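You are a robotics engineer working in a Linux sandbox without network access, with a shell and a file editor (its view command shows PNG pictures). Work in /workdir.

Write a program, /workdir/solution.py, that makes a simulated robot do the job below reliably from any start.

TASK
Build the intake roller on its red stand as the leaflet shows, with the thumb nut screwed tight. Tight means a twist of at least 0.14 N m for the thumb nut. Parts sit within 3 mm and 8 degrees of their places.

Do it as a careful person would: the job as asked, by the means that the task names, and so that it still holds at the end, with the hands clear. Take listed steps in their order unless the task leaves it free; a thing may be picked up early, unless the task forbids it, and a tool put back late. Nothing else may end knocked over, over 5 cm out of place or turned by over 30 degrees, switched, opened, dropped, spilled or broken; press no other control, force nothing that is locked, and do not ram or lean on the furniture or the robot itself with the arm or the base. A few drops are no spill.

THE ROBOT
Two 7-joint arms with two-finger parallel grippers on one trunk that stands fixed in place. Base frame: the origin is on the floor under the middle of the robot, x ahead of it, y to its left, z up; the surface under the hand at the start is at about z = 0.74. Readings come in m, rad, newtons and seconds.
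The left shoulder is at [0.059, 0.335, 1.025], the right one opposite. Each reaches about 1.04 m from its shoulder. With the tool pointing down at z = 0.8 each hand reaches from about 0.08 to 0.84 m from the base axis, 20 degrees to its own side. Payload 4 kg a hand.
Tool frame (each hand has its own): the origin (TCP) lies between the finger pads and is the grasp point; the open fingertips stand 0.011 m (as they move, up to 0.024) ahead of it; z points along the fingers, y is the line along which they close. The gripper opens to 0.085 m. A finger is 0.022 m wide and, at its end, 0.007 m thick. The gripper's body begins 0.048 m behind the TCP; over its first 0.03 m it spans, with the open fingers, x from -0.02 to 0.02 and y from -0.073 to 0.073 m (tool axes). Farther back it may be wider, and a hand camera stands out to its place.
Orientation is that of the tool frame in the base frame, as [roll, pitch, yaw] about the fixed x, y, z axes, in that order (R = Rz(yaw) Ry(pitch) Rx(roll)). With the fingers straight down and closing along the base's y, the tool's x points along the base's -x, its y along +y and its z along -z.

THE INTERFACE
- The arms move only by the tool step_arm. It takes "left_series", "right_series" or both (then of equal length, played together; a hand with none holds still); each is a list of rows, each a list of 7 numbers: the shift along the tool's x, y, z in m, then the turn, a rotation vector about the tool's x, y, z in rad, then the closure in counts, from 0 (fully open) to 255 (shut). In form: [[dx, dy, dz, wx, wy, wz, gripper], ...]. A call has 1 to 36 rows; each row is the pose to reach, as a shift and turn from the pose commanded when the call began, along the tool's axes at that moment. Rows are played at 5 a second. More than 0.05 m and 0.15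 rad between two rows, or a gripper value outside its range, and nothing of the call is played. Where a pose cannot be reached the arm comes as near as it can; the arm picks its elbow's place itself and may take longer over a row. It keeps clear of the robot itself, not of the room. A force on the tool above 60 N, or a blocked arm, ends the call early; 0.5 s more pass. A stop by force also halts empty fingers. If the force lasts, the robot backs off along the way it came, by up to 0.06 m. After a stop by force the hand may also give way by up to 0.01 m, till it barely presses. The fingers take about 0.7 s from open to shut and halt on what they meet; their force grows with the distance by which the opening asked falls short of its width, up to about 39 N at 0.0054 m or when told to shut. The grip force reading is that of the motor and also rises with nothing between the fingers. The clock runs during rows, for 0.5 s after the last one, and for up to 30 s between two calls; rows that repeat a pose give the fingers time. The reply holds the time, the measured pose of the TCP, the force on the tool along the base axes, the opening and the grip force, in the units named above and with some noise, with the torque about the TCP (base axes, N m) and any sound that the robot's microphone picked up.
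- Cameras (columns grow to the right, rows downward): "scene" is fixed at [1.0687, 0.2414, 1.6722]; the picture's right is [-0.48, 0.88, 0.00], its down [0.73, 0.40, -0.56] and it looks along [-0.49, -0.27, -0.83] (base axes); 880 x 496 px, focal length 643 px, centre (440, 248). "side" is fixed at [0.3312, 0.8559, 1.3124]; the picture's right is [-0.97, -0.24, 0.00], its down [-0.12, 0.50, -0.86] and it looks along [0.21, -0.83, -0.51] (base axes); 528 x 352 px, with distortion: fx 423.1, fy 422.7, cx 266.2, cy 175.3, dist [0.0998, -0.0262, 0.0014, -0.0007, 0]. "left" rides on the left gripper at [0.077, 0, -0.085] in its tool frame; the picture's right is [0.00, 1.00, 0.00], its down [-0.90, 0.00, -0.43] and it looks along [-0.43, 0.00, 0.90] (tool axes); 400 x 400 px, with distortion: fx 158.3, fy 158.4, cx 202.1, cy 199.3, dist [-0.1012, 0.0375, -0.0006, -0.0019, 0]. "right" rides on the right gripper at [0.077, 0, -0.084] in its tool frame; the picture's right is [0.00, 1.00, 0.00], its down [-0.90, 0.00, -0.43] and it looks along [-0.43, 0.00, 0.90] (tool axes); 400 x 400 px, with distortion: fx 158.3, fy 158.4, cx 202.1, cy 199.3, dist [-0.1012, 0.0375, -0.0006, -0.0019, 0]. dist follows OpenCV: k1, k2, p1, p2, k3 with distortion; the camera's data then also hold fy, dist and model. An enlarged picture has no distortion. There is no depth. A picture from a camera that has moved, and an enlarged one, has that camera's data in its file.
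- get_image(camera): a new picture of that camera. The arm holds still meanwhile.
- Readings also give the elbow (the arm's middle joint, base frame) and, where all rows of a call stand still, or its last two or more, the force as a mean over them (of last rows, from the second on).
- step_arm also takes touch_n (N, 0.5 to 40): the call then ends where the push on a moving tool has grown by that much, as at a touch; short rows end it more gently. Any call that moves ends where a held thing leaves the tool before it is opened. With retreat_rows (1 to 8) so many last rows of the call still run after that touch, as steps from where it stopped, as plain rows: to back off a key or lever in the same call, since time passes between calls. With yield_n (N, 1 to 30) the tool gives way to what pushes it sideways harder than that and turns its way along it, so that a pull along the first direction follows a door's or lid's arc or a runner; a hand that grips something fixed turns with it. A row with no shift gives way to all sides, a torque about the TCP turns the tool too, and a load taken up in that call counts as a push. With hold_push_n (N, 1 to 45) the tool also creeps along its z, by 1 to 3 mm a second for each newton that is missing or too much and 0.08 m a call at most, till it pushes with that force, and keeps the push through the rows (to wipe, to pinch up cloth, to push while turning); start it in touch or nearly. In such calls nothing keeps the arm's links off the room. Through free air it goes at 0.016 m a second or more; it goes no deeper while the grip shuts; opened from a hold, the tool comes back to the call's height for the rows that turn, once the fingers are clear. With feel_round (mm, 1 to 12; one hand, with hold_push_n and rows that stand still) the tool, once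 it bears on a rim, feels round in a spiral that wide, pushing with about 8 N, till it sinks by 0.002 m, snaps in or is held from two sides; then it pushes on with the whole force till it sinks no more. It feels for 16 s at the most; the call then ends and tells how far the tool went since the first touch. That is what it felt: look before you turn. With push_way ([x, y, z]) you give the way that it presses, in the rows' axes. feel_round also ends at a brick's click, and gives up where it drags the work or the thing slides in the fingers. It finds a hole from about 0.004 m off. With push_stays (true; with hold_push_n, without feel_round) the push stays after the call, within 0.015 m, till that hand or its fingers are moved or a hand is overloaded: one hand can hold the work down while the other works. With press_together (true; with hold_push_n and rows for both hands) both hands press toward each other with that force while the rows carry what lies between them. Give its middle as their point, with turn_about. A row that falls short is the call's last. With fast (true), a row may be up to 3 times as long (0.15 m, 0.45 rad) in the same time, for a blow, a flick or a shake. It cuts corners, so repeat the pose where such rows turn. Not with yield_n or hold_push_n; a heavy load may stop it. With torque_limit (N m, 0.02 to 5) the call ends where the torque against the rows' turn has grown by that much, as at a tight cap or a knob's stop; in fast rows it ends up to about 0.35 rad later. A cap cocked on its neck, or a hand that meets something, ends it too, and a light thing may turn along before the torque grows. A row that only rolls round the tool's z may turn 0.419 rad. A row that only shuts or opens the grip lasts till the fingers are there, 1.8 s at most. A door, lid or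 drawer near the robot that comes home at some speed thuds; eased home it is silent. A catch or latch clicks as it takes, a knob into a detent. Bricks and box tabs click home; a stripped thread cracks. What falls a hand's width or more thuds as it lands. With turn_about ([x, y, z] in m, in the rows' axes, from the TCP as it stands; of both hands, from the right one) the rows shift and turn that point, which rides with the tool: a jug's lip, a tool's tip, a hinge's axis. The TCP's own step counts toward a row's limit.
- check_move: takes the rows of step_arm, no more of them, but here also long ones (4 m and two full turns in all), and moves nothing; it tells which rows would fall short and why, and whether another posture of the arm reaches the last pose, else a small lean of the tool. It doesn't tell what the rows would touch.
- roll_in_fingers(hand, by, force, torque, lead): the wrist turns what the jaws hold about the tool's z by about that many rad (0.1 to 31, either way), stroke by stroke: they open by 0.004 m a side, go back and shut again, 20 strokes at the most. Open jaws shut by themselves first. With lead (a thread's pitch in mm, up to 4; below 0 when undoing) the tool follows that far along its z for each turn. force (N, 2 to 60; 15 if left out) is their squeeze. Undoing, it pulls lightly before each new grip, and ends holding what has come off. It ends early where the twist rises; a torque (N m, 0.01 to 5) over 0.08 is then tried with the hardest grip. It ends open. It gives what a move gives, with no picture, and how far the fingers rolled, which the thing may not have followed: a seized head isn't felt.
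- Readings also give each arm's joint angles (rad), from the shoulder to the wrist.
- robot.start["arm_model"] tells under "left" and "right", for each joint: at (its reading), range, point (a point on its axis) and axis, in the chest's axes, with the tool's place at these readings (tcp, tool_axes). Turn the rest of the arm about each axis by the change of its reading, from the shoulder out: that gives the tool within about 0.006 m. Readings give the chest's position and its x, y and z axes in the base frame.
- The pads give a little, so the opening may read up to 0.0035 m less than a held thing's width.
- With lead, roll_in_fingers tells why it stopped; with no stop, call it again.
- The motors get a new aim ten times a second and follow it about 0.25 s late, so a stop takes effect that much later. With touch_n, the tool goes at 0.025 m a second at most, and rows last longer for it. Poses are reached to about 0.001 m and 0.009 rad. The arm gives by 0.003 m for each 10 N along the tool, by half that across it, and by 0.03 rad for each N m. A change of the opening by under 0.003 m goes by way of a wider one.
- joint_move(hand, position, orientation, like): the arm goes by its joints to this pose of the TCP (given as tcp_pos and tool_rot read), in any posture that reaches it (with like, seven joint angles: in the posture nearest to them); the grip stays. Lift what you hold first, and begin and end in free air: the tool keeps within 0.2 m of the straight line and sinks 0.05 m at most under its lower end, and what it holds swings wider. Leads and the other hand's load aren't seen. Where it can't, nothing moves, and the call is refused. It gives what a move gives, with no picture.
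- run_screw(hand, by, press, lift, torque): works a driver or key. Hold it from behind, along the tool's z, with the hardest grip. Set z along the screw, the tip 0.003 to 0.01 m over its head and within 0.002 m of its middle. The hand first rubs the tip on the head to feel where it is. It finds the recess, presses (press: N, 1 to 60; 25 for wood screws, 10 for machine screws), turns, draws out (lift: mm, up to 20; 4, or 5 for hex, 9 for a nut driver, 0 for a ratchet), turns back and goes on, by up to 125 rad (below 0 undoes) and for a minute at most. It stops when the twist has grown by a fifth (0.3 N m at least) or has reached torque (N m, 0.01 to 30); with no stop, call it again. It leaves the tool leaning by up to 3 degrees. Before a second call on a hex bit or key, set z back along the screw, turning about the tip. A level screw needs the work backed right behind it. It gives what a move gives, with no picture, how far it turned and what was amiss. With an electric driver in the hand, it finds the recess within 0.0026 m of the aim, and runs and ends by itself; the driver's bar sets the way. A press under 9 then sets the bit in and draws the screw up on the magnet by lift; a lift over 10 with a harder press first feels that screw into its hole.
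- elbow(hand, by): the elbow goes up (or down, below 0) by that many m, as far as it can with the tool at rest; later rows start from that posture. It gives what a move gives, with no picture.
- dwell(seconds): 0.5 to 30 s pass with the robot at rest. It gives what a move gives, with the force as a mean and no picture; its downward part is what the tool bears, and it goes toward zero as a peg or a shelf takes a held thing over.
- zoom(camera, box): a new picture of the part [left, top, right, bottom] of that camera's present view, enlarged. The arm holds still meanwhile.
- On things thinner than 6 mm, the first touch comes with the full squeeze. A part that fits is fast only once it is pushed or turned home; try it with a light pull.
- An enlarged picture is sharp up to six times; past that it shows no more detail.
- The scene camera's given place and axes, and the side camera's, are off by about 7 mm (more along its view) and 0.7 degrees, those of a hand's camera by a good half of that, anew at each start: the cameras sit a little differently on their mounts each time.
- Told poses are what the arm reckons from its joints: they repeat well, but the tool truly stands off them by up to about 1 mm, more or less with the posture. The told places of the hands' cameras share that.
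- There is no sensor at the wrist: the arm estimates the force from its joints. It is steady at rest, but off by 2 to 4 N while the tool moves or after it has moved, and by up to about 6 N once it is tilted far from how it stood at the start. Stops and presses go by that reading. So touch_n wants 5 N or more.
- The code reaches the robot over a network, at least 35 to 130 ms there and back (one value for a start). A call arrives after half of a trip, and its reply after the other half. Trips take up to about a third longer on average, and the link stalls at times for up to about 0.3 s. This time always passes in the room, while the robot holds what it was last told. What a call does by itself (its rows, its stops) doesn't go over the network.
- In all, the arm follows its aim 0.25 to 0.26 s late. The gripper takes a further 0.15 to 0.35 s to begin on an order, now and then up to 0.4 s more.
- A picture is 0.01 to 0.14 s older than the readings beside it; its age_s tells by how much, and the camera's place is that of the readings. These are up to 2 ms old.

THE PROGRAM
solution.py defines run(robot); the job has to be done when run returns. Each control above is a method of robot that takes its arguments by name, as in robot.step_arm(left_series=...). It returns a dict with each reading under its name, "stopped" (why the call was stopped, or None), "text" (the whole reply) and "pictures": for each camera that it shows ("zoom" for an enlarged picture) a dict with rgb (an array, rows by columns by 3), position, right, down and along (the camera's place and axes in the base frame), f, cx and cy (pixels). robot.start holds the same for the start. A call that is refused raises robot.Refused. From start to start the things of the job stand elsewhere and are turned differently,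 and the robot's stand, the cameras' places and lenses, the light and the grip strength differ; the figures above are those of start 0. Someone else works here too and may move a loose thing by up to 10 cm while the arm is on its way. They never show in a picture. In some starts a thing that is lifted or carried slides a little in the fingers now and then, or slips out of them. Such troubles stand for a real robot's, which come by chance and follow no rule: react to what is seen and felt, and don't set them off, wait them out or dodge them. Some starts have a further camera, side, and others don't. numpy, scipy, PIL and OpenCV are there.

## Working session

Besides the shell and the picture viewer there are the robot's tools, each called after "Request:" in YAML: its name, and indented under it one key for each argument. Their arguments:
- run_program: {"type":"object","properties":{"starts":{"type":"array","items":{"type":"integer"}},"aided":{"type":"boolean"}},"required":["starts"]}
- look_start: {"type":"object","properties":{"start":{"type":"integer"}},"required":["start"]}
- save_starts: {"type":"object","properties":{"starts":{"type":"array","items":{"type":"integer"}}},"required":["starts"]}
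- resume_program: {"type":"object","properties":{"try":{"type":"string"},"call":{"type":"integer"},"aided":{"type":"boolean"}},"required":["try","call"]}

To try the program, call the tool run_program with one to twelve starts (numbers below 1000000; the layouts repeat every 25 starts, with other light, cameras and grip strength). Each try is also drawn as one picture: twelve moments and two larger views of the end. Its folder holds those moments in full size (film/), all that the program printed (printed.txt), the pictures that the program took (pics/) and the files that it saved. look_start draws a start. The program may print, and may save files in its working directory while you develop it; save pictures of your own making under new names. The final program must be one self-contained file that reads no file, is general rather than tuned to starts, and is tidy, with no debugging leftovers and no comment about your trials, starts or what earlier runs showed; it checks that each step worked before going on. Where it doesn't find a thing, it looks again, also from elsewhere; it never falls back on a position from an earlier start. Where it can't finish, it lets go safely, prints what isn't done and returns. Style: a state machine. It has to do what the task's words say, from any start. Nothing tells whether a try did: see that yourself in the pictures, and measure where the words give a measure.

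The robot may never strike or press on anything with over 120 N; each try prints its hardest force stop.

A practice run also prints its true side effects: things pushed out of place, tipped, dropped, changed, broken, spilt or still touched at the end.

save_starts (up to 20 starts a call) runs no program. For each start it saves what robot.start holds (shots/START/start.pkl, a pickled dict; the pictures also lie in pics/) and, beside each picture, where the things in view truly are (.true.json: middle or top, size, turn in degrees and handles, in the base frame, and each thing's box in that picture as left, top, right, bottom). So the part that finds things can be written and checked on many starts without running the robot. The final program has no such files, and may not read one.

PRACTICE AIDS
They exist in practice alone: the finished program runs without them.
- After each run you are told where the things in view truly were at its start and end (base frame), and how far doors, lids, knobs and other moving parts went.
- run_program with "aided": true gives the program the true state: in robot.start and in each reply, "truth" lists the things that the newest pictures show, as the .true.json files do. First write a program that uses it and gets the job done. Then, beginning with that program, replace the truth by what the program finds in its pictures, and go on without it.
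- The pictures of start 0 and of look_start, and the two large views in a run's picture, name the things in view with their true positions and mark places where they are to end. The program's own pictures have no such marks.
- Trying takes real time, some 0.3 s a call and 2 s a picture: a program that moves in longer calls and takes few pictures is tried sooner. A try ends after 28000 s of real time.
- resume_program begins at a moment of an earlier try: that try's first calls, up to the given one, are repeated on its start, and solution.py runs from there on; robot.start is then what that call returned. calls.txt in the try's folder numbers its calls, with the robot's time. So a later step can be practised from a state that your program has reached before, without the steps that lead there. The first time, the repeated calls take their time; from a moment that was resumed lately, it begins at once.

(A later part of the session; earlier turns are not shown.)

```bash
cd /workdir && cat src/10_base.py src/20_arm.py
```

```text
"""Builds the intake roller on its stand, in the leaflet's order, and screws the thumb nut tight.

Things are found in the hand cameras by colour and then measured by fitting their edges.
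A part is gripped with the hand leaning back, so that the shaft passes the hand and the part
can be guided all the way down to its seat. The job itself is the state machine `Job`.
"""
import itertools
from dataclasses import dataclass
from enum import Enum, auto

import cv2
import numpy as np
from scipy.optimize import least_squares
from scipy.spatial.distance import cdist
from scipy.spatial.transform import Rotation

# ---------------------------------------------------------------------------- geometry

X, Y, Z = np.eye(3)
DEG = np.pi / 180
SIXTH = 60 * DEG
FINGERS_DOWN = np.diag([1.0, -1.0, -1.0])
FLIP = np.diag([1.0, -1.0, -1.0, 1.0])


def turn(vector):
    return Rotation.from_rotvec(vector).as_matrix()


def turn_of(matrix):
    return Rotation.from_matrix(matrix).as_rotvec()


def unit(vector):
    return vector / np.maximum(np.linalg.norm(vector, axis=-1, keepdims=True), 1e-12)


def pose(place=(0, 0, 0), axes=np.eye(3)):
    result = np.eye(4)
    result[:3, :3], result[:3, 3] = axes, place
    return result


def inverse(frame):
    return pose(-frame[:3, :3].T @ frame[:3, 3], frame[:3, :3].T)


def shifted(frame, by):
    return pose(frame[:3, 3] + by, frame[:3, :3])


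def carry(frame, points):
    """Points given in a frame, expressed in that frame's parent."""
    return np.asarray(points) @ frame[:3, :3].T + frame[:3, 3]


def spin(angle):
    return pose(axes=turn(angle * Z))


def axes_along(axis, hint=X):
    """Axes whose z is `axis` and whose x is as near to `hint` as can be."""
    across = np.cross(axis, hint)
    if np.linalg.norm(across) < 0.03:
        across = np.cross(axis, X if abs(axis[0]) < 0.7 else Y)
    across = unit(across)
    return np.column_stack([np.cross(across, axis), across, axis])


def lean_of(frame):
    return np.arccos(np.clip(frame[2, 2], -1, 1))


def apart(a, b):
    """Distance and angle between two poses."""
    return np.linalg.norm(a[:3, 3] - b[:3, 3]), np.linalg.norm(turn_of(a[:3, :3].T @ b[:3, :3]))


def aim(heading, tilt, roll=0.0):
    """Tool axes: camera side towards `heading`, fingers raised that way by `tilt` from down."""
    return turn(heading * Z) @ turn(roll * X) @ turn(-tilt * Y) @ FINGERS_DOWN


def circle(radius, height, count, start=0.0):
    angle = start + np.linspace(0, 2 * np.pi, count, endpoint=False)
    return np.column_stack([radius * np.cos(angle), radius * np.sin(angle), np.full(count, height)])


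# ---------------------------------------------------------------------------- the kit

@dataclass(frozen=True)
class Kind:
    """A part's frame is at its middle, z along its bore, x through a corner of its hexagon."""
    name: str
    radius: float
    height: float
    hexagonal: bool
    reversible: bool = True

    @property
    def width(self):
        """Between the pads that hold it."""
        return FLATS if self is SHAFT else 2 * self.radius


SHAFT = Kind("shaft", 0.0074, 0.220, True, False)
BEARING = Kind("ball bearing", 0.0143, 0.009, True)
PULLEY = Kind("toothed pulley", 0.021, 0.018, True)
GREEN = Kind("green wheel", 0.0254, 0.020, True)
ORANGE = Kind("orange wheel", 0.0254, 0.020, True)
SHORT = Kind("short spacer", 0.0103, 0.013, False)
LONG = Kind("long spacer", 0.0103, 0.030, False)
NUT = Kind("thumb nut", 0.0125, 0.020, False, False)
HUB = Kind("stand", 0.01975, 0.0, True, False)
TIP = Kind("shaft's tip", 0.0074, 0.028, True, False)       # its frame is on the shoulder
LEAFLET_ORDER = (SHAFT, BEARING, PULLEY, GREEN, SHORT, ORANGE, LONG, ORANGE, SHORT, GREEN,
                 BEARING, NUT)

FLATS = 0.0127                          # the shaft's width across flats
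COLLAR_RADIUS, COLLAR_FOOT, COLLAR_TOP = 0.0125, -0.088, -0.078     # in the shaft's frame
COLLAR_MIDDLE = (COLLAR_FOOT + COLLAR_TOP) / 2
SHOULDER, STUD_TIP = 0.096, 0.110
NUT_TRAVEL, PITCH_MM = 0.006, 1.0       # from where the nut rests on the stud to where it is tight
STAND_RADIUS = 0.060
PLATE_BELOW_HUB, BOARD_BELOW_HUB, TABLE_BELOW_HUB = 0.011, 0.030, 0.039
CRADLED_BELOW_HUB = 0.0117                                          # the axis of the shaft in its cradle
BOARD = (-0.115, -0.35), (0.175, 0.35)                              # corners in the hub's frame
CRADLE_BLOCK = (0.107, 0.043, -1), (0.163, 0.057, -0.012)
TABLE_GUESS = 0.74


@dataclass(eq=False)
class Thing:
    kind: Kind
    pose: np.ndarray

    @property
    def place(self):
        return self.pose[:3, 3]


def twin(kind, frame, near):
    """Of the poses in which a part looks as at `frame`, the one turned least from `near`."""
    if kind.reversible and frame[:3, 2] @ near[:3, 2] < 0:
        frame = frame @ FLIP
    x, y = near[:3, 0] @ frame[:3, :2]
    angle = np.arctan2(y, x)
    return frame @ spin(round(angle / SIXTH) * SIXTH if kind.hexagonal else angle)


class Trouble(Exception):
    """A step did not work out."""


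# ---------------------------------------------------------------------------- arms

OPEN_WIDTH, WIDTH_PER_COUNT = 0.0852, 0.000334
PAD_HALF = 0.011
ROW_SHIFT, ROW_TURN, ROWS_PER_CALL = 0.04, 0.13, 36
EASY_POSTURE = np.array([-0.9, 0.6, -0.9, 1.7, 0.1, 0.8, 1.3])     # elbow up and out
GREATEST_ZOOM = 6


def fingertip(width):
    """How far the fingertips stand ahead of the TCP at an opening."""
    return np.sqrt(0.05715 ** 2 - (width / 2 - 0.0052) ** 2) - 0.0324


def hand_shape(width):
    """Balls (x, y, z, radius) in the tool frame that cover the hand and wrist."""
    tip, gap = fingertip(width), width / 2
    balls = [(x, gap + y, tip - back, 0.0) for x in (-PAD_HALF, 0, PAD_HALF)
             for y, back in ((0, 0), (0.007, 0), (0.013, 0.006), (0, 0.01), (0.013, 0.017),
                             (0, 0.02), (0.013, 0.028), (0, 0.03))]
    knuckle, heel = (gap + 0.005, tip - 0.042), (gap + 0.024, tip - 0.048)
    crank = (0.054 + 0.11 * width, -0.064 - 0.26 * width)
    for a, b, x in ((knuckle, (0.013, -0.077), 0.013), (heel, crank, 0.008)):
        balls += [(side * x, y, z, 0.007) for side in (-1, 1) for y, z in np.linspace(a, b, 5)]
    balls += [(0, 0.02, -0.085, 0.021), (-0.042, 0.014, -0.09, 0.014), (-0.042, 0.014, -0.11, 0.014),
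              (0.068, 0.028, -0.153, 0.022)]
    balls += [(x, -y, z, radius) for x, y, z, radius in balls]
    balls += [(0, 0, -0.068, 0.021), (0, 0, -0.125, 0.041), (0.082, 0, -0.098, 0.02),
              (0.055, 0, -0.113, 0.009), (0.068, 0, -0.153, 0.022)]
    balls += [(0, 0, z, 0.049) for z in np.linspace(-0.16, -0.31, 6)]
    return np.array(balls)


def part_shape(thing):
    """Balls that cover a part."""
    kind = thing.kind
    if kind is SHAFT:
        heights = np.linspace(-0.104, 0.104, 22)
        radii = np.where(abs(heights - COLLAR_MIDDLE) < 0.006, 0.013, 0.0075)
        return np.column_stack([carry(thing.pose, heights[:, None] * Z), radii])
    rims = np.vstack([circle(kind.radius, end * kind.height / 2, 12) for end in (-1, 1)])
    return np.column_stack([carry(thing.pose, rims), np.zeros(len(rims))])


class Linkage:
    """One arm's kinematics, for many postures at a time."""

    def __init__(self, model, chest):
        self.zero, self.limits = np.array(model["at"]), np.array(model["range"])
        self.points, self.axes = carry(chest, model["point"]), unit(model["axis"] @ chest[:3, :3].T)
        self.tool = chest @ pose(model["tcp"], np.array(model["tool_axes"]).T)

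    def forward(self, joints):
        axes, place = np.tile(np.eye(3), (len(joints), 1, 1)), np.zeros((len(joints), 3))
        points, hinges = [], []
        for point, axis, angle in zip(self.points, self.axes, (joints - self.zero).T):
            points.append(axes @ point + place)
            hinges.append(axes @ axis)
            axes = axes @ turn(angle[:, None] * axis)
            place = points[-1] - axes @ point
        return (axes @ self.tool[:3, 3] + place, axes @ self.tool[:3, :3],
                np.stack(points, 1), np.stack(hinges, 1))

    def follow(self, joints, paths):
        """Tracks paths (path, step, 4, 4) from a posture. Returns the last postures, each path's
        least distance from a joint's end (below 0: out of reach) and the joints' places."""
        joints = np.tile(joints, (len(paths), 1))
        slack, places = np.full(len(paths), np.inf), []
        for goal in np.swapaxes(paths, 0, 1):
            for _ in range(10):
                place, axes, points, hinges = self.forward(joints)
                error = np.hstack([goal[:, :3, 3] - place,
                                   0.3 * turn_of(goal[:, :3, :3] @ np.swapaxes(axes, 1, 2))])
                missed = np.linalg.norm(error, axis=1) > 0.0007
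                if not (missed & (slack >= 0)).any():
                    break
                rates = np.concatenate([np.cross(hinges, place[:, None] - points), 0.3 * hinges], 2)
                gram = np.swapaxes(rates, 1, 2) @ rates + 1e-4 * np.eye(6)
                step = (rates @ np.linalg.solve(gram, error[..., None]))[..., 0]
                step /= np.maximum(1, abs(step).max(1, keepdims=True) / 0.3)
                joints = np.clip(joints + step, *self.limits.T)
            room = np.minimum(joints - self.limits[:, 0], self.limits[:, 1] - joints).min(1)
            slack = np.minimum(slack, np.where(missed, -1, room))
            places.append(points)
        return joints, slack, np.stack(places, 1)


class Link:
    """The robot and its newest readings."""

    def __init__(self, robot):
        self.robot, self.readings, self.at_rest = robot, dict(robot.start), True

    def call(self, control, **arguments):
        try:
            reply = getattr(self.robot, control)(**arguments)
        except self.robot.Refused as refusal:
            raise Trouble(f"{control} was refused: {refusal}") from None
        self.readings.update(reply)
        self.at_rest = control in ("dwell", "zoom")
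        return reply

    def rest(self):
        if not self.at_rest:
            self.call("dwell", seconds=0.5)


class Arm:
    def __init__(self, link, side):
        self.link, self.side, self.sign = link, side, 1 if side == "left" else -1
        start = link.readings
        chest = pose(start["chest position"], np.array(start["chest axes"]).T)
        self.linkage = Linkage(start["arm_model"][side], chest)
        self.goal, self.closure = self.pose, 0
        self.load = None        # the Thing in the fingers, posed in the tool frame
        self.lens = start["pictures"][side]
        self.grey = grey_of(self.lens["rgb"])
        self.mount = inverse(self.pose) @ camera_pose(self.lens)
        self.mount_error = np.eye(4)
        self.home = pose((0.50, 0.42 * self.sign, 1.0), aim(-60 * DEG * self.sign, 25 * DEG))
        place, axes = self.linkage.forward(EASY_POSTURE[None])[:2]
        self.home_joints = self.linkage.follow(EASY_POSTURE, self.line(pose(place[0], axes[0]), self.home)[None])[0][0]

    def read(self, name):
        return self.link.readings[f"{self.side}_{name}"]

    @property
    def pose(self):
        return pose(self.read("tcp_pos"), Rotation.from_euler("xyz", self.read("tool_rot")).as_matrix())

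    @property
    def joints(self):
        return np.array(self.read("joint angles"))

    @property
    def width(self):
        return self.read("width")

    @property
    def camera(self):
        """The camera's pose in the tool frame."""
        return self.mount @ self.mount_error

    @property
    def shape(self):
        """Balls in the tool frame that cover the hand and its load."""
        hand = hand_shape(self.width)
        return np.vstack([hand, part_shape(self.load)]) if self.load else hand

    @property
    def bulk(self):
        """A few large balls in the base frame that cover the hand and the arm."""
        joints = self.linkage.forward(self.joints[None])[2][0]
        hand = carry(self.pose, [(0, 0, 0), (0, 0.04, -0.05), (0, -0.04, -0.05), (0.05, 0, -0.125)])
        middles = np.vstack([hand, np.linspace(carry(self.pose, -0.12 * Z), joints[5], 4),
                             np.linspace(joints[5], joints[3], 5)[1:]])
        return np.column_stack([middles, np.full(len(middles), 0.06)])

    def angles(self, frame):
        """Heading, roll and pitch of a tool pose; the heading within the wrist's range."""
        heading, roll, pitch = Rotation.from_matrix(frame[:3, :3] @ FINGERS_DOWN).as_euler("ZXY")
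        middle = -35 * DEG * self.sign
        return np.array([(heading - middle + np.pi) % (2 * np.pi) - np.pi + middle, roll, pitch])

    def line(self, a, b, count=None, shift=ROW_SHIFT):
        """Poses on the straight way from a to b, without a."""
        first, last = self.angles(a), self.angles(b)
        if count is None:
            swing = np.hypot(abs(last - first)[[0, 2]].sum() * abs(np.sin([first[1], last[1]])).max() ** 0.5,
                             np.linalg.norm(last - first))
            count = int(max(np.linalg.norm(b[:3, 3] - a[:3, 3]) / shift, swing / ROW_TURN)) + 1
        path = np.tile(np.eye(4), (count, 1, 1))
        path[:, :3, 3] = np.linspace(a[:3, 3], b[:3, 3], count + 1)[1:]
        angles = np.linspace(first, last, count + 1)[1:]
        path[:, :3, :3] = Rotation.from_euler("ZXY", angles).as_matrix() @ FINGERS_DOWN
        return path

    def through(self, stops, **spacing):
        return np.concatenate([self.line(a, b, **spacing) for a, b in zip(stops, stops[1:])])

    def play(self, path, **guards):
        """Plays poses as rows; tells whether all of them were reached."""
        while len(path):
            steps = inverse(self.goal) @ path[:ROWS_PER_CALL]
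            rows = np.column_stack([steps[:, :3, 3], turn_of(steps[:, :3, :3])])
            rows = list(itertools.takewhile(lambda row: np.linalg.norm(row[3:]) < 2.8, rows.tolist()))
            reply = self.link.call("step_arm", **{f"{self.side}_series": [row + [self.closure] for row in rows]},
                                   **guards)
            if not self.note_goal(path[len(rows) - 1], reply):
                return False
            path = path[len(rows):]
        return True

    def note_goal(self, target, reply):
        """Keeps track of the commanded pose after a call; tells whether the call ran through."""
        if f"{self.side} hand out of reach" in reply["text"] or "now the measured one" in reply["text"]:
            self.goal = self.pose
            return False
        if reply["stopped"]:
            way = unit(target[:3, 3] - self.goal[:3, 3])
            target = shifted(self.goal, way * (way @ (self.pose - self.goal)[:3, 3]))
        distance, angle = apart(target, self.pose)
        self.goal = target if distance < 0.007 and angle < 0.04 else self.pose
        return not reply["stopped"]

    def slide(self, target, shift=ROW_SHIFT, **guards):
        return self.play(self.line(self.goal, target, shift=shift), **guards)

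    def open_to(self, width):
        self.closure = int(np.clip(round((OPEN_WIDTH - width) / WIDTH_PER_COUNT), 0, 255))
        self.play(self.goal[None])

    def reset(self):
        """Goes home by the joints, into the posture that plans start from."""
        self.link.call("joint_move", hand=self.side, position=self.home[:3, 3].tolist(),
                       orientation=Rotation.from_matrix(self.home[:3, :3]).as_euler("xyz").tolist(),
                       like=self.home_joints.tolist())
        self.goal = self.home if apart(self.pose, self.home)[0] < 0.005 else self.pose

    def look(self, point, half_size):
        """An enlarged picture of what lies within `half_size` of a point."""
        self.link.rest()
        x, y, depth = carry(inverse(self.pose @ self.camera), point)
        corners = (np.array([x, y]) + half_size * np.array([[-1, 0], [1, 0], [0, -1], [0, 1]])) / depth
        k1, k2 = self.lens.get("dist", (0, 0))[:2]
        square = np.minimum((corners ** 2).sum(1, keepdims=True), 2)
        pixels = corners * (1 + k1 * square + k2 * square ** 2) * self.lens["f"]
        pixels += self.lens["cx"], self.lens["cy"]
        size = np.array(self.lens["rgb"].shape[1::-1])
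        half = np.clip(np.ptp(pixels, axis=0).max(), size.min() / GREATEST_ZOOM, size.min()) / 2
        middle = np.clip(pixels.mean(0), half, size - half)
        box = [int(round(edge)) for edge in (*(middle - half), *(middle + half))]
        return View(self.link.call("zoom", camera=self.side, box=box)["pictures"]["zoom"], self, point)
```

```bash
cd /workdir && cat src/30_view.py src/40_figures.py src/45_fit.py
```

```text
# ---------------------------------------------------------------------------- pictures

TINTS = {"red": (0.72, 0.04), "green": (-0.84, -0.55), "orange": (0.65, -0.75), "yellow": (0.15, -1.09),
         "blue": (-0.45, 0.68), "maroon": (0.45, -0.02)}       # log(R/G), log(B/G) against grey


def chroma(rgb):
    return np.log(rgb[..., ::2] + 8.0) - np.log(rgb[..., 1:2] + 8.0)


def grey_of(rgb):
    """A camera's colour cast, from a wide picture of the grey table."""
    tints = chroma(rgb[rgb.min(-1) > 60])
    grey = np.median(tints, 0)
    for radius in (0.2, 0.1, 0.05):
        near = np.linalg.norm(tints - grey, axis=1)
        grey = np.median(tints[near <= max(radius, near.min())], 0)
    return grey


def ramp(values, low, high):
    return np.clip((values - low) / (high - low), 0, 1)


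def camera_pose(picture):
    axes = np.column_stack([picture["right"], picture["down"], picture["along"]])
    return pose(picture["position"], Rotation.from_matrix(axes).as_matrix())


def sample(image, pixels):
    pixels = np.asarray(pixels, np.float32)
    values = cv2.remap(image, pixels.reshape(len(pixels), -1, 2), None, cv2.INTER_LINEAR,
                       borderMode=cv2.BORDER_REPLICATE)
    return values.reshape(*pixels.shape[:-1], *image.shape[2:])


class View:
    """An enlarged picture from a hand's camera."""

    def __init__(self, picture, arm, subject):
        self.arm, self.tool, self.subject, self.maps = arm, arm.pose, subject, {}
        self.focal, self.centre = picture["f"], np.array([picture["cx"], picture["cy"]]) - 0.5
        self.rgb = cv2.GaussianBlur(picture["rgb"].astype(np.float32), (0, 0), 0.8)
        self.tone = np.sqrt(self.rgb + 4) / 8
        self.size = np.array(self.rgb.shape[1::-1])

    @property
    def pose(self):
        return self.tool @ self.arm.camera

    @property
    def eye(self):
        return self.pose[:3, 3]

    def likeness(self, colour):
        """From 0 to 1, for each pixel: how much it looks like a colour."""
        if colour not in self.maps:
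            tints = chroma(self.rgb) - self.arm.grey
            depth = np.linalg.norm(tints, axis=-1)
            if colour in TINTS:
                share = tints @ TINTS[colour] / np.linalg.norm(TINTS[colour])
                like = (ramp(share / np.linalg.norm(TINTS[colour]), 0.45, 0.65)
                        * ramp(share / (depth + 1e-6), np.cos(20 * DEG), np.cos(13 * DEG)))
            else:
                small = cv2.resize(self.rgb.mean(-1), None, fx=0.25, fy=0.25, interpolation=cv2.INTER_AREA)
                window = int(np.clip(0.009 * self.scale(self.subject), 2, 49)) * 2 + 1
                around = cv2.resize(cv2.medianBlur(small.astype(np.uint8), window), tuple(self.size))
                lighter = np.log(self.rgb.mean(-1) + 8) - np.log(around + 8.0)
                like = ramp(lighter, 0.03, 0.15) if colour == "white" else ramp(-lighter, 0.2, 0.4)
                like = like * ramp(depth, 0.22, 0.12)
            self.maps[colour] = like.astype(np.float32)
        return self.maps[colour]

    def project(self, points):
        local = carry(inverse(self.pose), points)
        return self.centre + self.focal * local[..., :2] / np.maximum(local[..., 2:], 1e-3)

    def shows(self, pixels, border=2):
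        return ((pixels > border) & (pixels < self.size - 1 - border)).all(-1)

    def scale(self, point):
        """Pixels per metre at a point."""
        return self.focal / carry(inverse(self.pose), point)[..., 2]

    def on_level(self, pixels, height):
        """Where the rays through pixels meet a level plane."""
        flat = (np.asarray(pixels) - self.centre) / self.focal
        rays = np.concatenate([flat, np.ones_like(flat[..., :1])], -1) @ self.pose[:3, :3].T
        return self.eye + rays * (height - self.eye[2]) / np.minimum(rays[..., 2:], -1e-3)


# ---------------------------------------------------------------------------- how things look

def ring(radius, height):
    """Edge samples are rows of (point, direction)."""
    points = circle(radius, height, int(np.clip(radius / 0.0003, 16, 60)))
    return np.hstack([points, unit(np.cross(Z, points))])


def stroke(a, b, spacing=0.002):
    count = max(1, round(np.linalg.norm(b - a) / spacing))
    points = a + (np.arange(count)[:, None] + 0.5) / count * (b - a)
    return np.hstack([points, np.tile(unit(b - a), (count, 1))])


def polygon(corners, spacing=0.002):
    return np.vstack([stroke(a, b, spacing) for a, b in zip(corners, np.roll(corners, -1, 0))])


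def face(radius, height, way=Z):
    """Surface samples are rows of (point, normal)."""
    return np.hstack([circle(radius, height, 24), np.tile(way, (24, 1))])


def band(radius, height):
    return np.hstack([circle(radius, height, 48), circle(1, 0, 48)])


def repeated(edges, count):
    return np.vstack([(edges.reshape(-1, 3) @ turn(angle * Z)).reshape(-1, 6)
                      for angle in np.arange(count) * 2 * np.pi / count])


def on_both_ends(edges):
    return np.vstack([edges, edges * [1, 1, -1, 1, 1, -1]])


@dataclass
class Figure:
    tubes: list             # (inner radius, outer radius, low, high): what is solid
    round_edges: np.ndarray
    spun_edges: np.ndarray  # those that move when the thing turns about its axis
    period: float
    colour: str
    painted: np.ndarray     # surface samples that have this colour

    @property
    def grain(self):
        """The size of the detail that a search goes by."""
        return np.clip(self.tubes[0][1] / 32, 0.0004, 0.0008) if self.tubes[0][0] else 0.0008

    def sees(self, points, eye):
        """Which points are not hidden by the thing itself from an eye in its own frame."""
        way, seen = eye - points, np.ones(len(points), bool)
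        rise = np.where(abs(way[:, 2]) < 1e-9, 1e-9, way[:, 2])
        nearest = -(points * way)[:, :2].sum(1) / np.maximum((way[:, :2] ** 2).sum(1), 1e-12)
        for inner, outer, low, high in self.tubes:
            ends = np.clip((np.array([[low + SKIN], [high - SKIN]]) - points[:, 2]) / rise, 0, 1)
            first, last = np.sort(ends, 0)
            off_axis = [np.linalg.norm((points + share[:, None] * way)[:, :2], axis=1)
                        for share in (np.clip(nearest, first, last), first, last)]
            seen &= (first == last) | (off_axis[0] > outer - SKIN) | (np.maximum(*off_axis[1:]) < inner + SKIN)
        return seen

    def edges(self, eye, spun=True):
        pieces = [self.round_edges, self.spun_edges if spun else self.spun_edges[:0]]
        distance, bearing = np.hypot(*eye[:2]), np.arctan2(eye[1], eye[0])
        for _, outer, low, high in self.tubes:
            if distance > 2 * outer and (outer != FLATS / 2 or not spun):
                for side in (-1, 1):
                    foot = circle(outer, 0, 1, bearing + side * np.arccos(outer / distance))[0]
                    pieces.append(stroke(foot + (low + 0.001) * Z, foot + (high - 0.001) * Z,
                                         max(0.002, (high - low) / 30)))
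        edges = np.vstack(pieces)
        return edges[self.sees(edges[:, :3], eye)]


def disc_figure(kind, colour, painted, rings, bevel, pattern=()):
    end = kind.height / 2
    rims = [ring(kind.radius, end - bevel), *(ring(radius, end - sunk) for radius, sunk in rings)]
    spun = [polygon(circle(BORE, end, 6)) if kind.hexagonal else np.zeros((0, 6)), *pattern]
    surfaces = [on_both_ends(face(painted, end))] + [band(kind.radius, 0)] * (kind is not BEARING)
    return Figure([(BORE, kind.radius, bevel - end, end - bevel)], on_both_ends(np.vstack(rims)),
                  on_both_ends(np.vstack(spun)), SIXTH, colour, np.vstack(surfaces))


def wheel_figure(kind, colour):
    window = [(-2.8, 12.1), (2.8, 12.1), (7.6, 19.2), (2.7, 20.7), (-2.7, 20.7), (-7.6, 19.2)]
    window = polygon(np.array([(x, y, 10) for x, y in window]) / 1000, 0.004)
    return disc_figure(kind, colour, 0.0235, [(0.0103, 0)], 0.0008, [repeated(window, 6)])


def nut_figure():
    lobe = [circle(radius, 0, 1, angle * DEG)[0]
            for angle, radius in ((-15, 0.0113), (-4, 0.0129), (4, 0.0129), (15, 0.0113))]
    outline = repeated(np.vstack([stroke(a, b) for a, b in zip(lobe, lobe[1:])]), 12)
    return Figure([(0.0032, 0.0118, -0.004, 0.01), (0.0032, 0.0075, -0.01, -0.004)],
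                  np.vstack([ring(0.0032, 0.01), ring(0.0032, -0.01), ring(0.0075, -0.0095)]),
                  np.vstack([outline + [0, 0, height, 0, 0, 0] for height in (-0.004, 0.01)]), 30 * DEG, "yellow",
                  np.vstack([face(0.008, 0.01), band(0.012, 0.003), face(0.01, -0.004, -Z)]))


def shaft_figure():
    corner, tip = circle(FLATS / 3 ** 0.5, 0, 1)[0], 0.0052
    ribs = repeated(stroke(corner - 0.105 * Z, corner + 0.091 * Z, 0.008), 6)
    ends = [polygon(circle(radius, height, 6)) for radius, height in
            ((corner[0], -0.1055), (tip, -0.11), (corner[0], 0.0915), (tip, SHOULDER))]
    return Figure([(0, FLATS / 2, -0.1055, 0.0915), (0, COLLAR_RADIUS, COLLAR_FOOT, COLLAR_TOP),
                   (0, 0.003, SHOULDER, STUD_TIP), (0, 0.0045, -0.11, SHOULDER)],
                  np.vstack([ring(COLLAR_RADIUS, COLLAR_FOOT + 0.0005), ring(COLLAR_RADIUS, COLLAR_TOP - 0.0005),
                             ring(0.003, STUD_TIP - 0.001)]),
                  np.vstack([ribs, *ends]), SIXTH, "black",
                  np.vstack([band(COLLAR_RADIUS, COLLAR_MIDDLE), face(0.01, COLLAR_TOP)]))


def tip_figure():
    stud = STUD_TIP - SHOULDER
    rings = np.vstack([ring(0.0023, stud), ring(0.003, stud - 0.0007), ring(0.003, 0)])
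    return Figure([(0, 0.003, 0, stud - 0.0007)], rings, polygon(circle(0.0052, 0, 6), 0.001), SIXTH,
                  "white", np.zeros((0, 6)))


SKIN, BORE = 0.0001, 0.00745
FIGURES = {
    SHAFT: shaft_figure(),
    BEARING: disc_figure(BEARING, "red", 0.0105, [(0.00935, 0), (0.0123, 0)], 0.0007),
    PULLEY: disc_figure(PULLEY, "blue", 0.015, [], 0.0002),
    GREEN: wheel_figure(GREEN, "green"),
    ORANGE: wheel_figure(ORANGE, "orange"),
    SHORT: disc_figure(SHORT, "white", 0.009, [(0.00755, 0.0006)], 0.0005),
    LONG: disc_figure(LONG, "black", 0.009, [(0.00755, 0.0006)], 0.0005),
    NUT: nut_figure(),
    TIP: tip_figure(),
    HUB: Figure([(BORE, HUB.radius, -0.011, 0)], ring(HUB.radius, 0), polygon(circle(BORE, 0, 6, 30 * DEG)),
                SIXTH, "maroon", face(0.026, -0.011)),
}


# ---------------------------------------------------------------------------- fitting edges

EDGE_CONTRAST = 0.025       # the step in tone, per pixel, that counts as half an edge
CHANCE = 0.3                # the quality of edge that a sample finds in the wrong place


def projected_edges(view, figure, frame, spun=True):
    """A figure's visible edge samples: their points, pixels and unit normals in the picture."""
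    edges = figure.edges(carry(inverse(frame), view.eye), spun)
    pixels, ahead = view.project(carry(frame, [edges[:, :3], edges[:, :3] + 1e-4 * edges[:, 3:]]))
    way = (ahead - pixels) / (1e-4 * view.scale(frame[:3, 3]))
    keep = (np.linalg.norm(way, axis=1) > 0.2) & view.shows(pixels)
    return edges[keep, :3], pixels[keep], unit(way[keep, ::-1] * [1, -1])


def edge_strength(view, pixels, normals, offsets):
    """From 0 to 1: how much of an edge, running the right way, lies at offsets along the normals."""
    line = pixels[:, None] + offsets[:, None] * normals[:, None]
    steps = [np.linalg.norm(sample(view.tone, line + way[:, None]) - sample(view.tone, line - way[:, None]), axis=-1) / 2
             for way in (normals, normals[:, ::-1] * [1, -1])]
    return np.maximum(steps[0] - 0.8 * steps[1], 0)


class Match:
    """Pairs a figure's edge samples with the edges found near them in a view."""

    def __init__(self, view, figure, frame, reach, spun=True):
        self.view = view
        self.points, self.pixels, self.normals = projected_edges(view, figure, frame, spun)
        self.reach = max(reach * view.scale(frame[:3, 3]), 1.5)
        offsets = np.linspace(-1.5, 1.5, 31) * self.reach
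        strength = edge_strength(view, self.pixels, self.normals, offsets) if len(self.pixels) else np.zeros((0, 31))
        peaks = (strength > np.roll(strength, 1, 1)) & (strength >= np.roll(strength, -1, 1))
        peaks[:, [0, -1]] = False
        quality = peaks * strength / (strength + EDGE_CONTRAST) * np.exp(-0.5 * (offsets / self.reach) ** 2)
        best = quality.argmax(1)
        self.quality = quality.max(1)
        self.found = self.pixels + offsets[best, None] * self.normals

    def misfit(self, frame):
        gaps = ((self.view.project(carry(frame, self.points)) - self.found) * self.normals).sum(1)
        return self.quality * gaps / np.sqrt(np.hypot(1, 2 * gaps / self.reach))


def nudged(frame, change):
    """A pose shifted and turned about its own origin, along the base's axes."""
    return pose(frame[:3, 3] + change[:3], turn(change[3:]) @ frame[:3, :3])


def refine(view, figure, frame, prior, reaches, spun=True):
    """The pose that best fits the edges in a view; `prior` gives further misfits of a pose."""
    ray = unit(frame[:3, 3] - view.eye)
    for reach in reaches:
        match = Match(view, figure, frame, reach, spun)

        def misfit(change):
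            moved = nudged(frame, change)
            caution = np.r_[change[:3] @ ray * 100, change[3:]] * (reach / 0.0004) ** 3 * 2
            return np.concatenate([match.misfit(moved), prior(moved), caution, change[:3]])

        frame = nudged(frame, least_squares(misfit, np.zeros(6), x_scale=1e-3, method="lm", max_nfev=30).x)
    return frame


def votes(view, frame, pixels):
    """The weight of each edge sample: those that crowd together share one vote."""
    return 1 / (cdist(pixels, pixels) < 0.0015 * view.scale(frame[:3, 3])).sum(1)


def painted_pixels(view, figure, frame):
    eye, (points, normals) = carry(inverse(frame), view.eye), np.hsplit(figure.painted, 2)
    facing = (unit(eye - points) * normals).sum(1)
    pixels = view.project(carry(frame, points[(facing > 0.6 * facing.max(initial=0)) & figure.sees(points, eye)]))
    return pixels[view.shows(pixels)]


class Fit:
    """How well a view bears out a figure at a pose: its edges and its colour from 0 to 1, and
    a score that also grows with the length of edge that the pose explains."""

    def __init__(self, view, figure, frame):
        match, painted = Match(view, figure, frame, 0.0004), painted_pixels(view, figure, frame)
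        weights = votes(view, frame, match.pixels)
        self.pose = frame
        self.edges = weights @ match.quality / max(weights.sum(), 10)
        self.colour = sample(view.likeness(figure.colour), painted).mean() if len(painted) else 0.0
        self.score = weights @ (match.quality - CHANCE) * (1 + 0.3 * self.colour)


def best_spin(view, figure, frame):
    spins = [frame @ spin(angle) for angle in np.arange(-0.5, 0.5, 1 / 15) * figure.period]
    return max(spins, key=lambda turned: Fit(view, figure, turned).edges)


def search(view, figure, guesses, reach, spun):
    """Slides each guessed pose across the view by up to `reach`; gives the poses, best first."""
    scale = view.scale(guesses[0][:3, 3])
    shrink = max(1.0, figure.grain * scale)
    span = int(reach * scale / shrink) + 1

    def shrunk(image):
        return cv2.resize(image, None, fx=1 / shrink, fy=1 / shrink, interpolation=cv2.INTER_AREA)

    gradient = np.stack([cv2.Sobel(shrunk(view.tone), -1, *order) / 8 for order in ((1, 0), (0, 1))], -1)
    steps = np.array([np.linalg.norm(gradient @ way[:2], axis=-1) for way in circle(1, 0, 16)[:8]])
    steps = np.maximum(steps - 0.8 * np.roll(steps, 4, 0), 0)
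    maps = [*(steps / (steps + 2 * EDGE_CONTRAST)), shrunk(view.likeness(figure.colour))]
    maps = [np.pad(cv2.GaussianBlur(layer.astype(np.float32), (0, 0), 0.7), span + 1) for layer in maps]

    def total_of(pixels, layers, weights):
        total = np.zeros((2 * span + 1, 2 * span + 1), np.float32)
        for (column, row), layer, weight in zip(((pixels + 0.5) / shrink + 1).astype(int), layers, weights):
            total += weight * maps[layer][row:row + 2 * span + 1, column:column + 2 * span + 1]
        return total

    results = []
    for guess in guesses:
        _, pixels, normals = projected_edges(view, figure, guess, spun)
        ways = np.round(np.arctan2(normals[:, 1], normals[:, 0]) * 8 / np.pi).astype(int) % 8
        weights, painted = votes(view, guess, pixels), painted_pixels(view, figure, guess)
        colour = total_of(painted, itertools.repeat(8), itertools.repeat(1 / max(len(painted), 12)))
        total = (total_of(pixels, ways, weights) - CHANCE / 2 * weights.sum()) * (1 + colour)
        row, column = np.unravel_index(total.argmax(), total.shape)
        middle = view.project(guess[:3, 3]) + shrink * (np.array([column, row]) - span)
        results.append((total.max(), pose(view.on_level(middle, guess[2, 3]), guess[:3, :3])))
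    return [frame for _, frame in sorted(results, key=lambda result: -result[0])]


def polish(view, figure, frame, prior, spun):
    frame = refine(view, figure, frame, prior, (2 * figure.grain, figure.grain, figure.grain), spun)
    if len(figure.spun_edges):
        frame = best_spin(view, figure, frame)
    return Fit(view, figure, refine(view, figure, frame, prior, (figure.grain, 0.0004, 0.0004)))


def locate(view, kind, guesses, reach, prior=lambda frame: [], rounds=2):
    """The best fit of a kind of thing within `reach` of the guessed poses."""
    figure, spun, fits = FIGURES[kind], kind in (SHAFT, NUT, TIP), []
    for _ in range(rounds):
        fits += [polish(view, figure, frame, prior, spun) for frame in search(view, figure, guesses, reach, spun)[:4]]
        best = max(fits, key=lambda fit: fit.score)
        swing, reach = 0.002 / max(kind.radius, kind.height / 2), 0.003
        guesses = [nudged(best.pose, np.r_[0, 0, rise, best.pose[:3, :3] @ way]) for rise in (-0.003, 0, 0.003)
                   for way in (np.zeros(3), *circle(swing / 2, 0, 6), *circle(swing, 0, 6, 30 * DEG))]
    return best


def steadied(view, kind, fit, axis, level, reach=0.004):
    """A fit made again with the thing true to an axis and on a level, where the view allows that."""
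    axis = axis * np.sign(axis @ fit.pose[:3, 2])

    def held_true(frame):
        return np.r_[3000 * (frame[:3, 2] - axis), 30000 * (frame[2, 3] - level)]

    guess = pose(view.on_level(view.project(fit.pose[:3, 3]), level), axes_along(axis, fit.pose[:3, 0]))
    steady = locate(view, kind, [guess], reach, held_true, rounds=1)
    return steady if steady.score > 0.8 * fit.score else fit


def upright(frame):
    return 300 * frame[:2, 2]


def sight_hub(view, guess):
    """The hub's pose as one view has it, or None."""
    guesses = [shifted(guess, rise * Z) for rise in np.arange(-4, 5) * 0.0035]
    fit = locate(view, HUB, guesses, 0.025, upright)
    return twin(HUB, fit.pose, guess) if fit.edges > 0.62 and fit.colour > 0.3 else None


def calibrate(sightings, hub):
    """Sets each camera's mount error so that all (view, hub pose) sightings agree; gives the hub."""
    arms = list({view.arm: None for view, _ in sightings})
    in_camera = [inverse(view.pose) @ seen for view, seen in sightings]

    def placed(change):
        return nudged(hub, np.r_[change[:3], 0, 0, change[3]])

    def misfit(change):
        errors = change[4:].reshape(-1, 6)
        for arm, error in zip(arms, errors):
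            arm.mount_error = nudged(np.eye(4), error)
        gaps = []
        for (view, _), seen in zip(sightings, in_camera):
            true = inverse(view.pose) @ placed(change)
            across = (seen[:3, 3] / seen[2, 3] * true[2, 3] - true[:3, 3])[:2] / 0.0004
            along = (seen - true)[2, 3] / (0.04 * true[2, 3] ** 2)
            gaps += [*across, along, (inverse(true) @ seen)[1, 0] / (0.025 * true[2, 3])]
        return np.concatenate([gaps,
                               (errors / np.repeat([0.003, 0.005], 3)).ravel(),
                               [(placed(change)[2, 3] - TABLE_BELOW_HUB - TABLE_GUESS) / 0.0005]])

    change = least_squares(misfit, np.zeros(4 + 6 * len(arms)), x_scale=1e-3, loss="soft_l1").x
    misfit(change)
    return placed(change)
```

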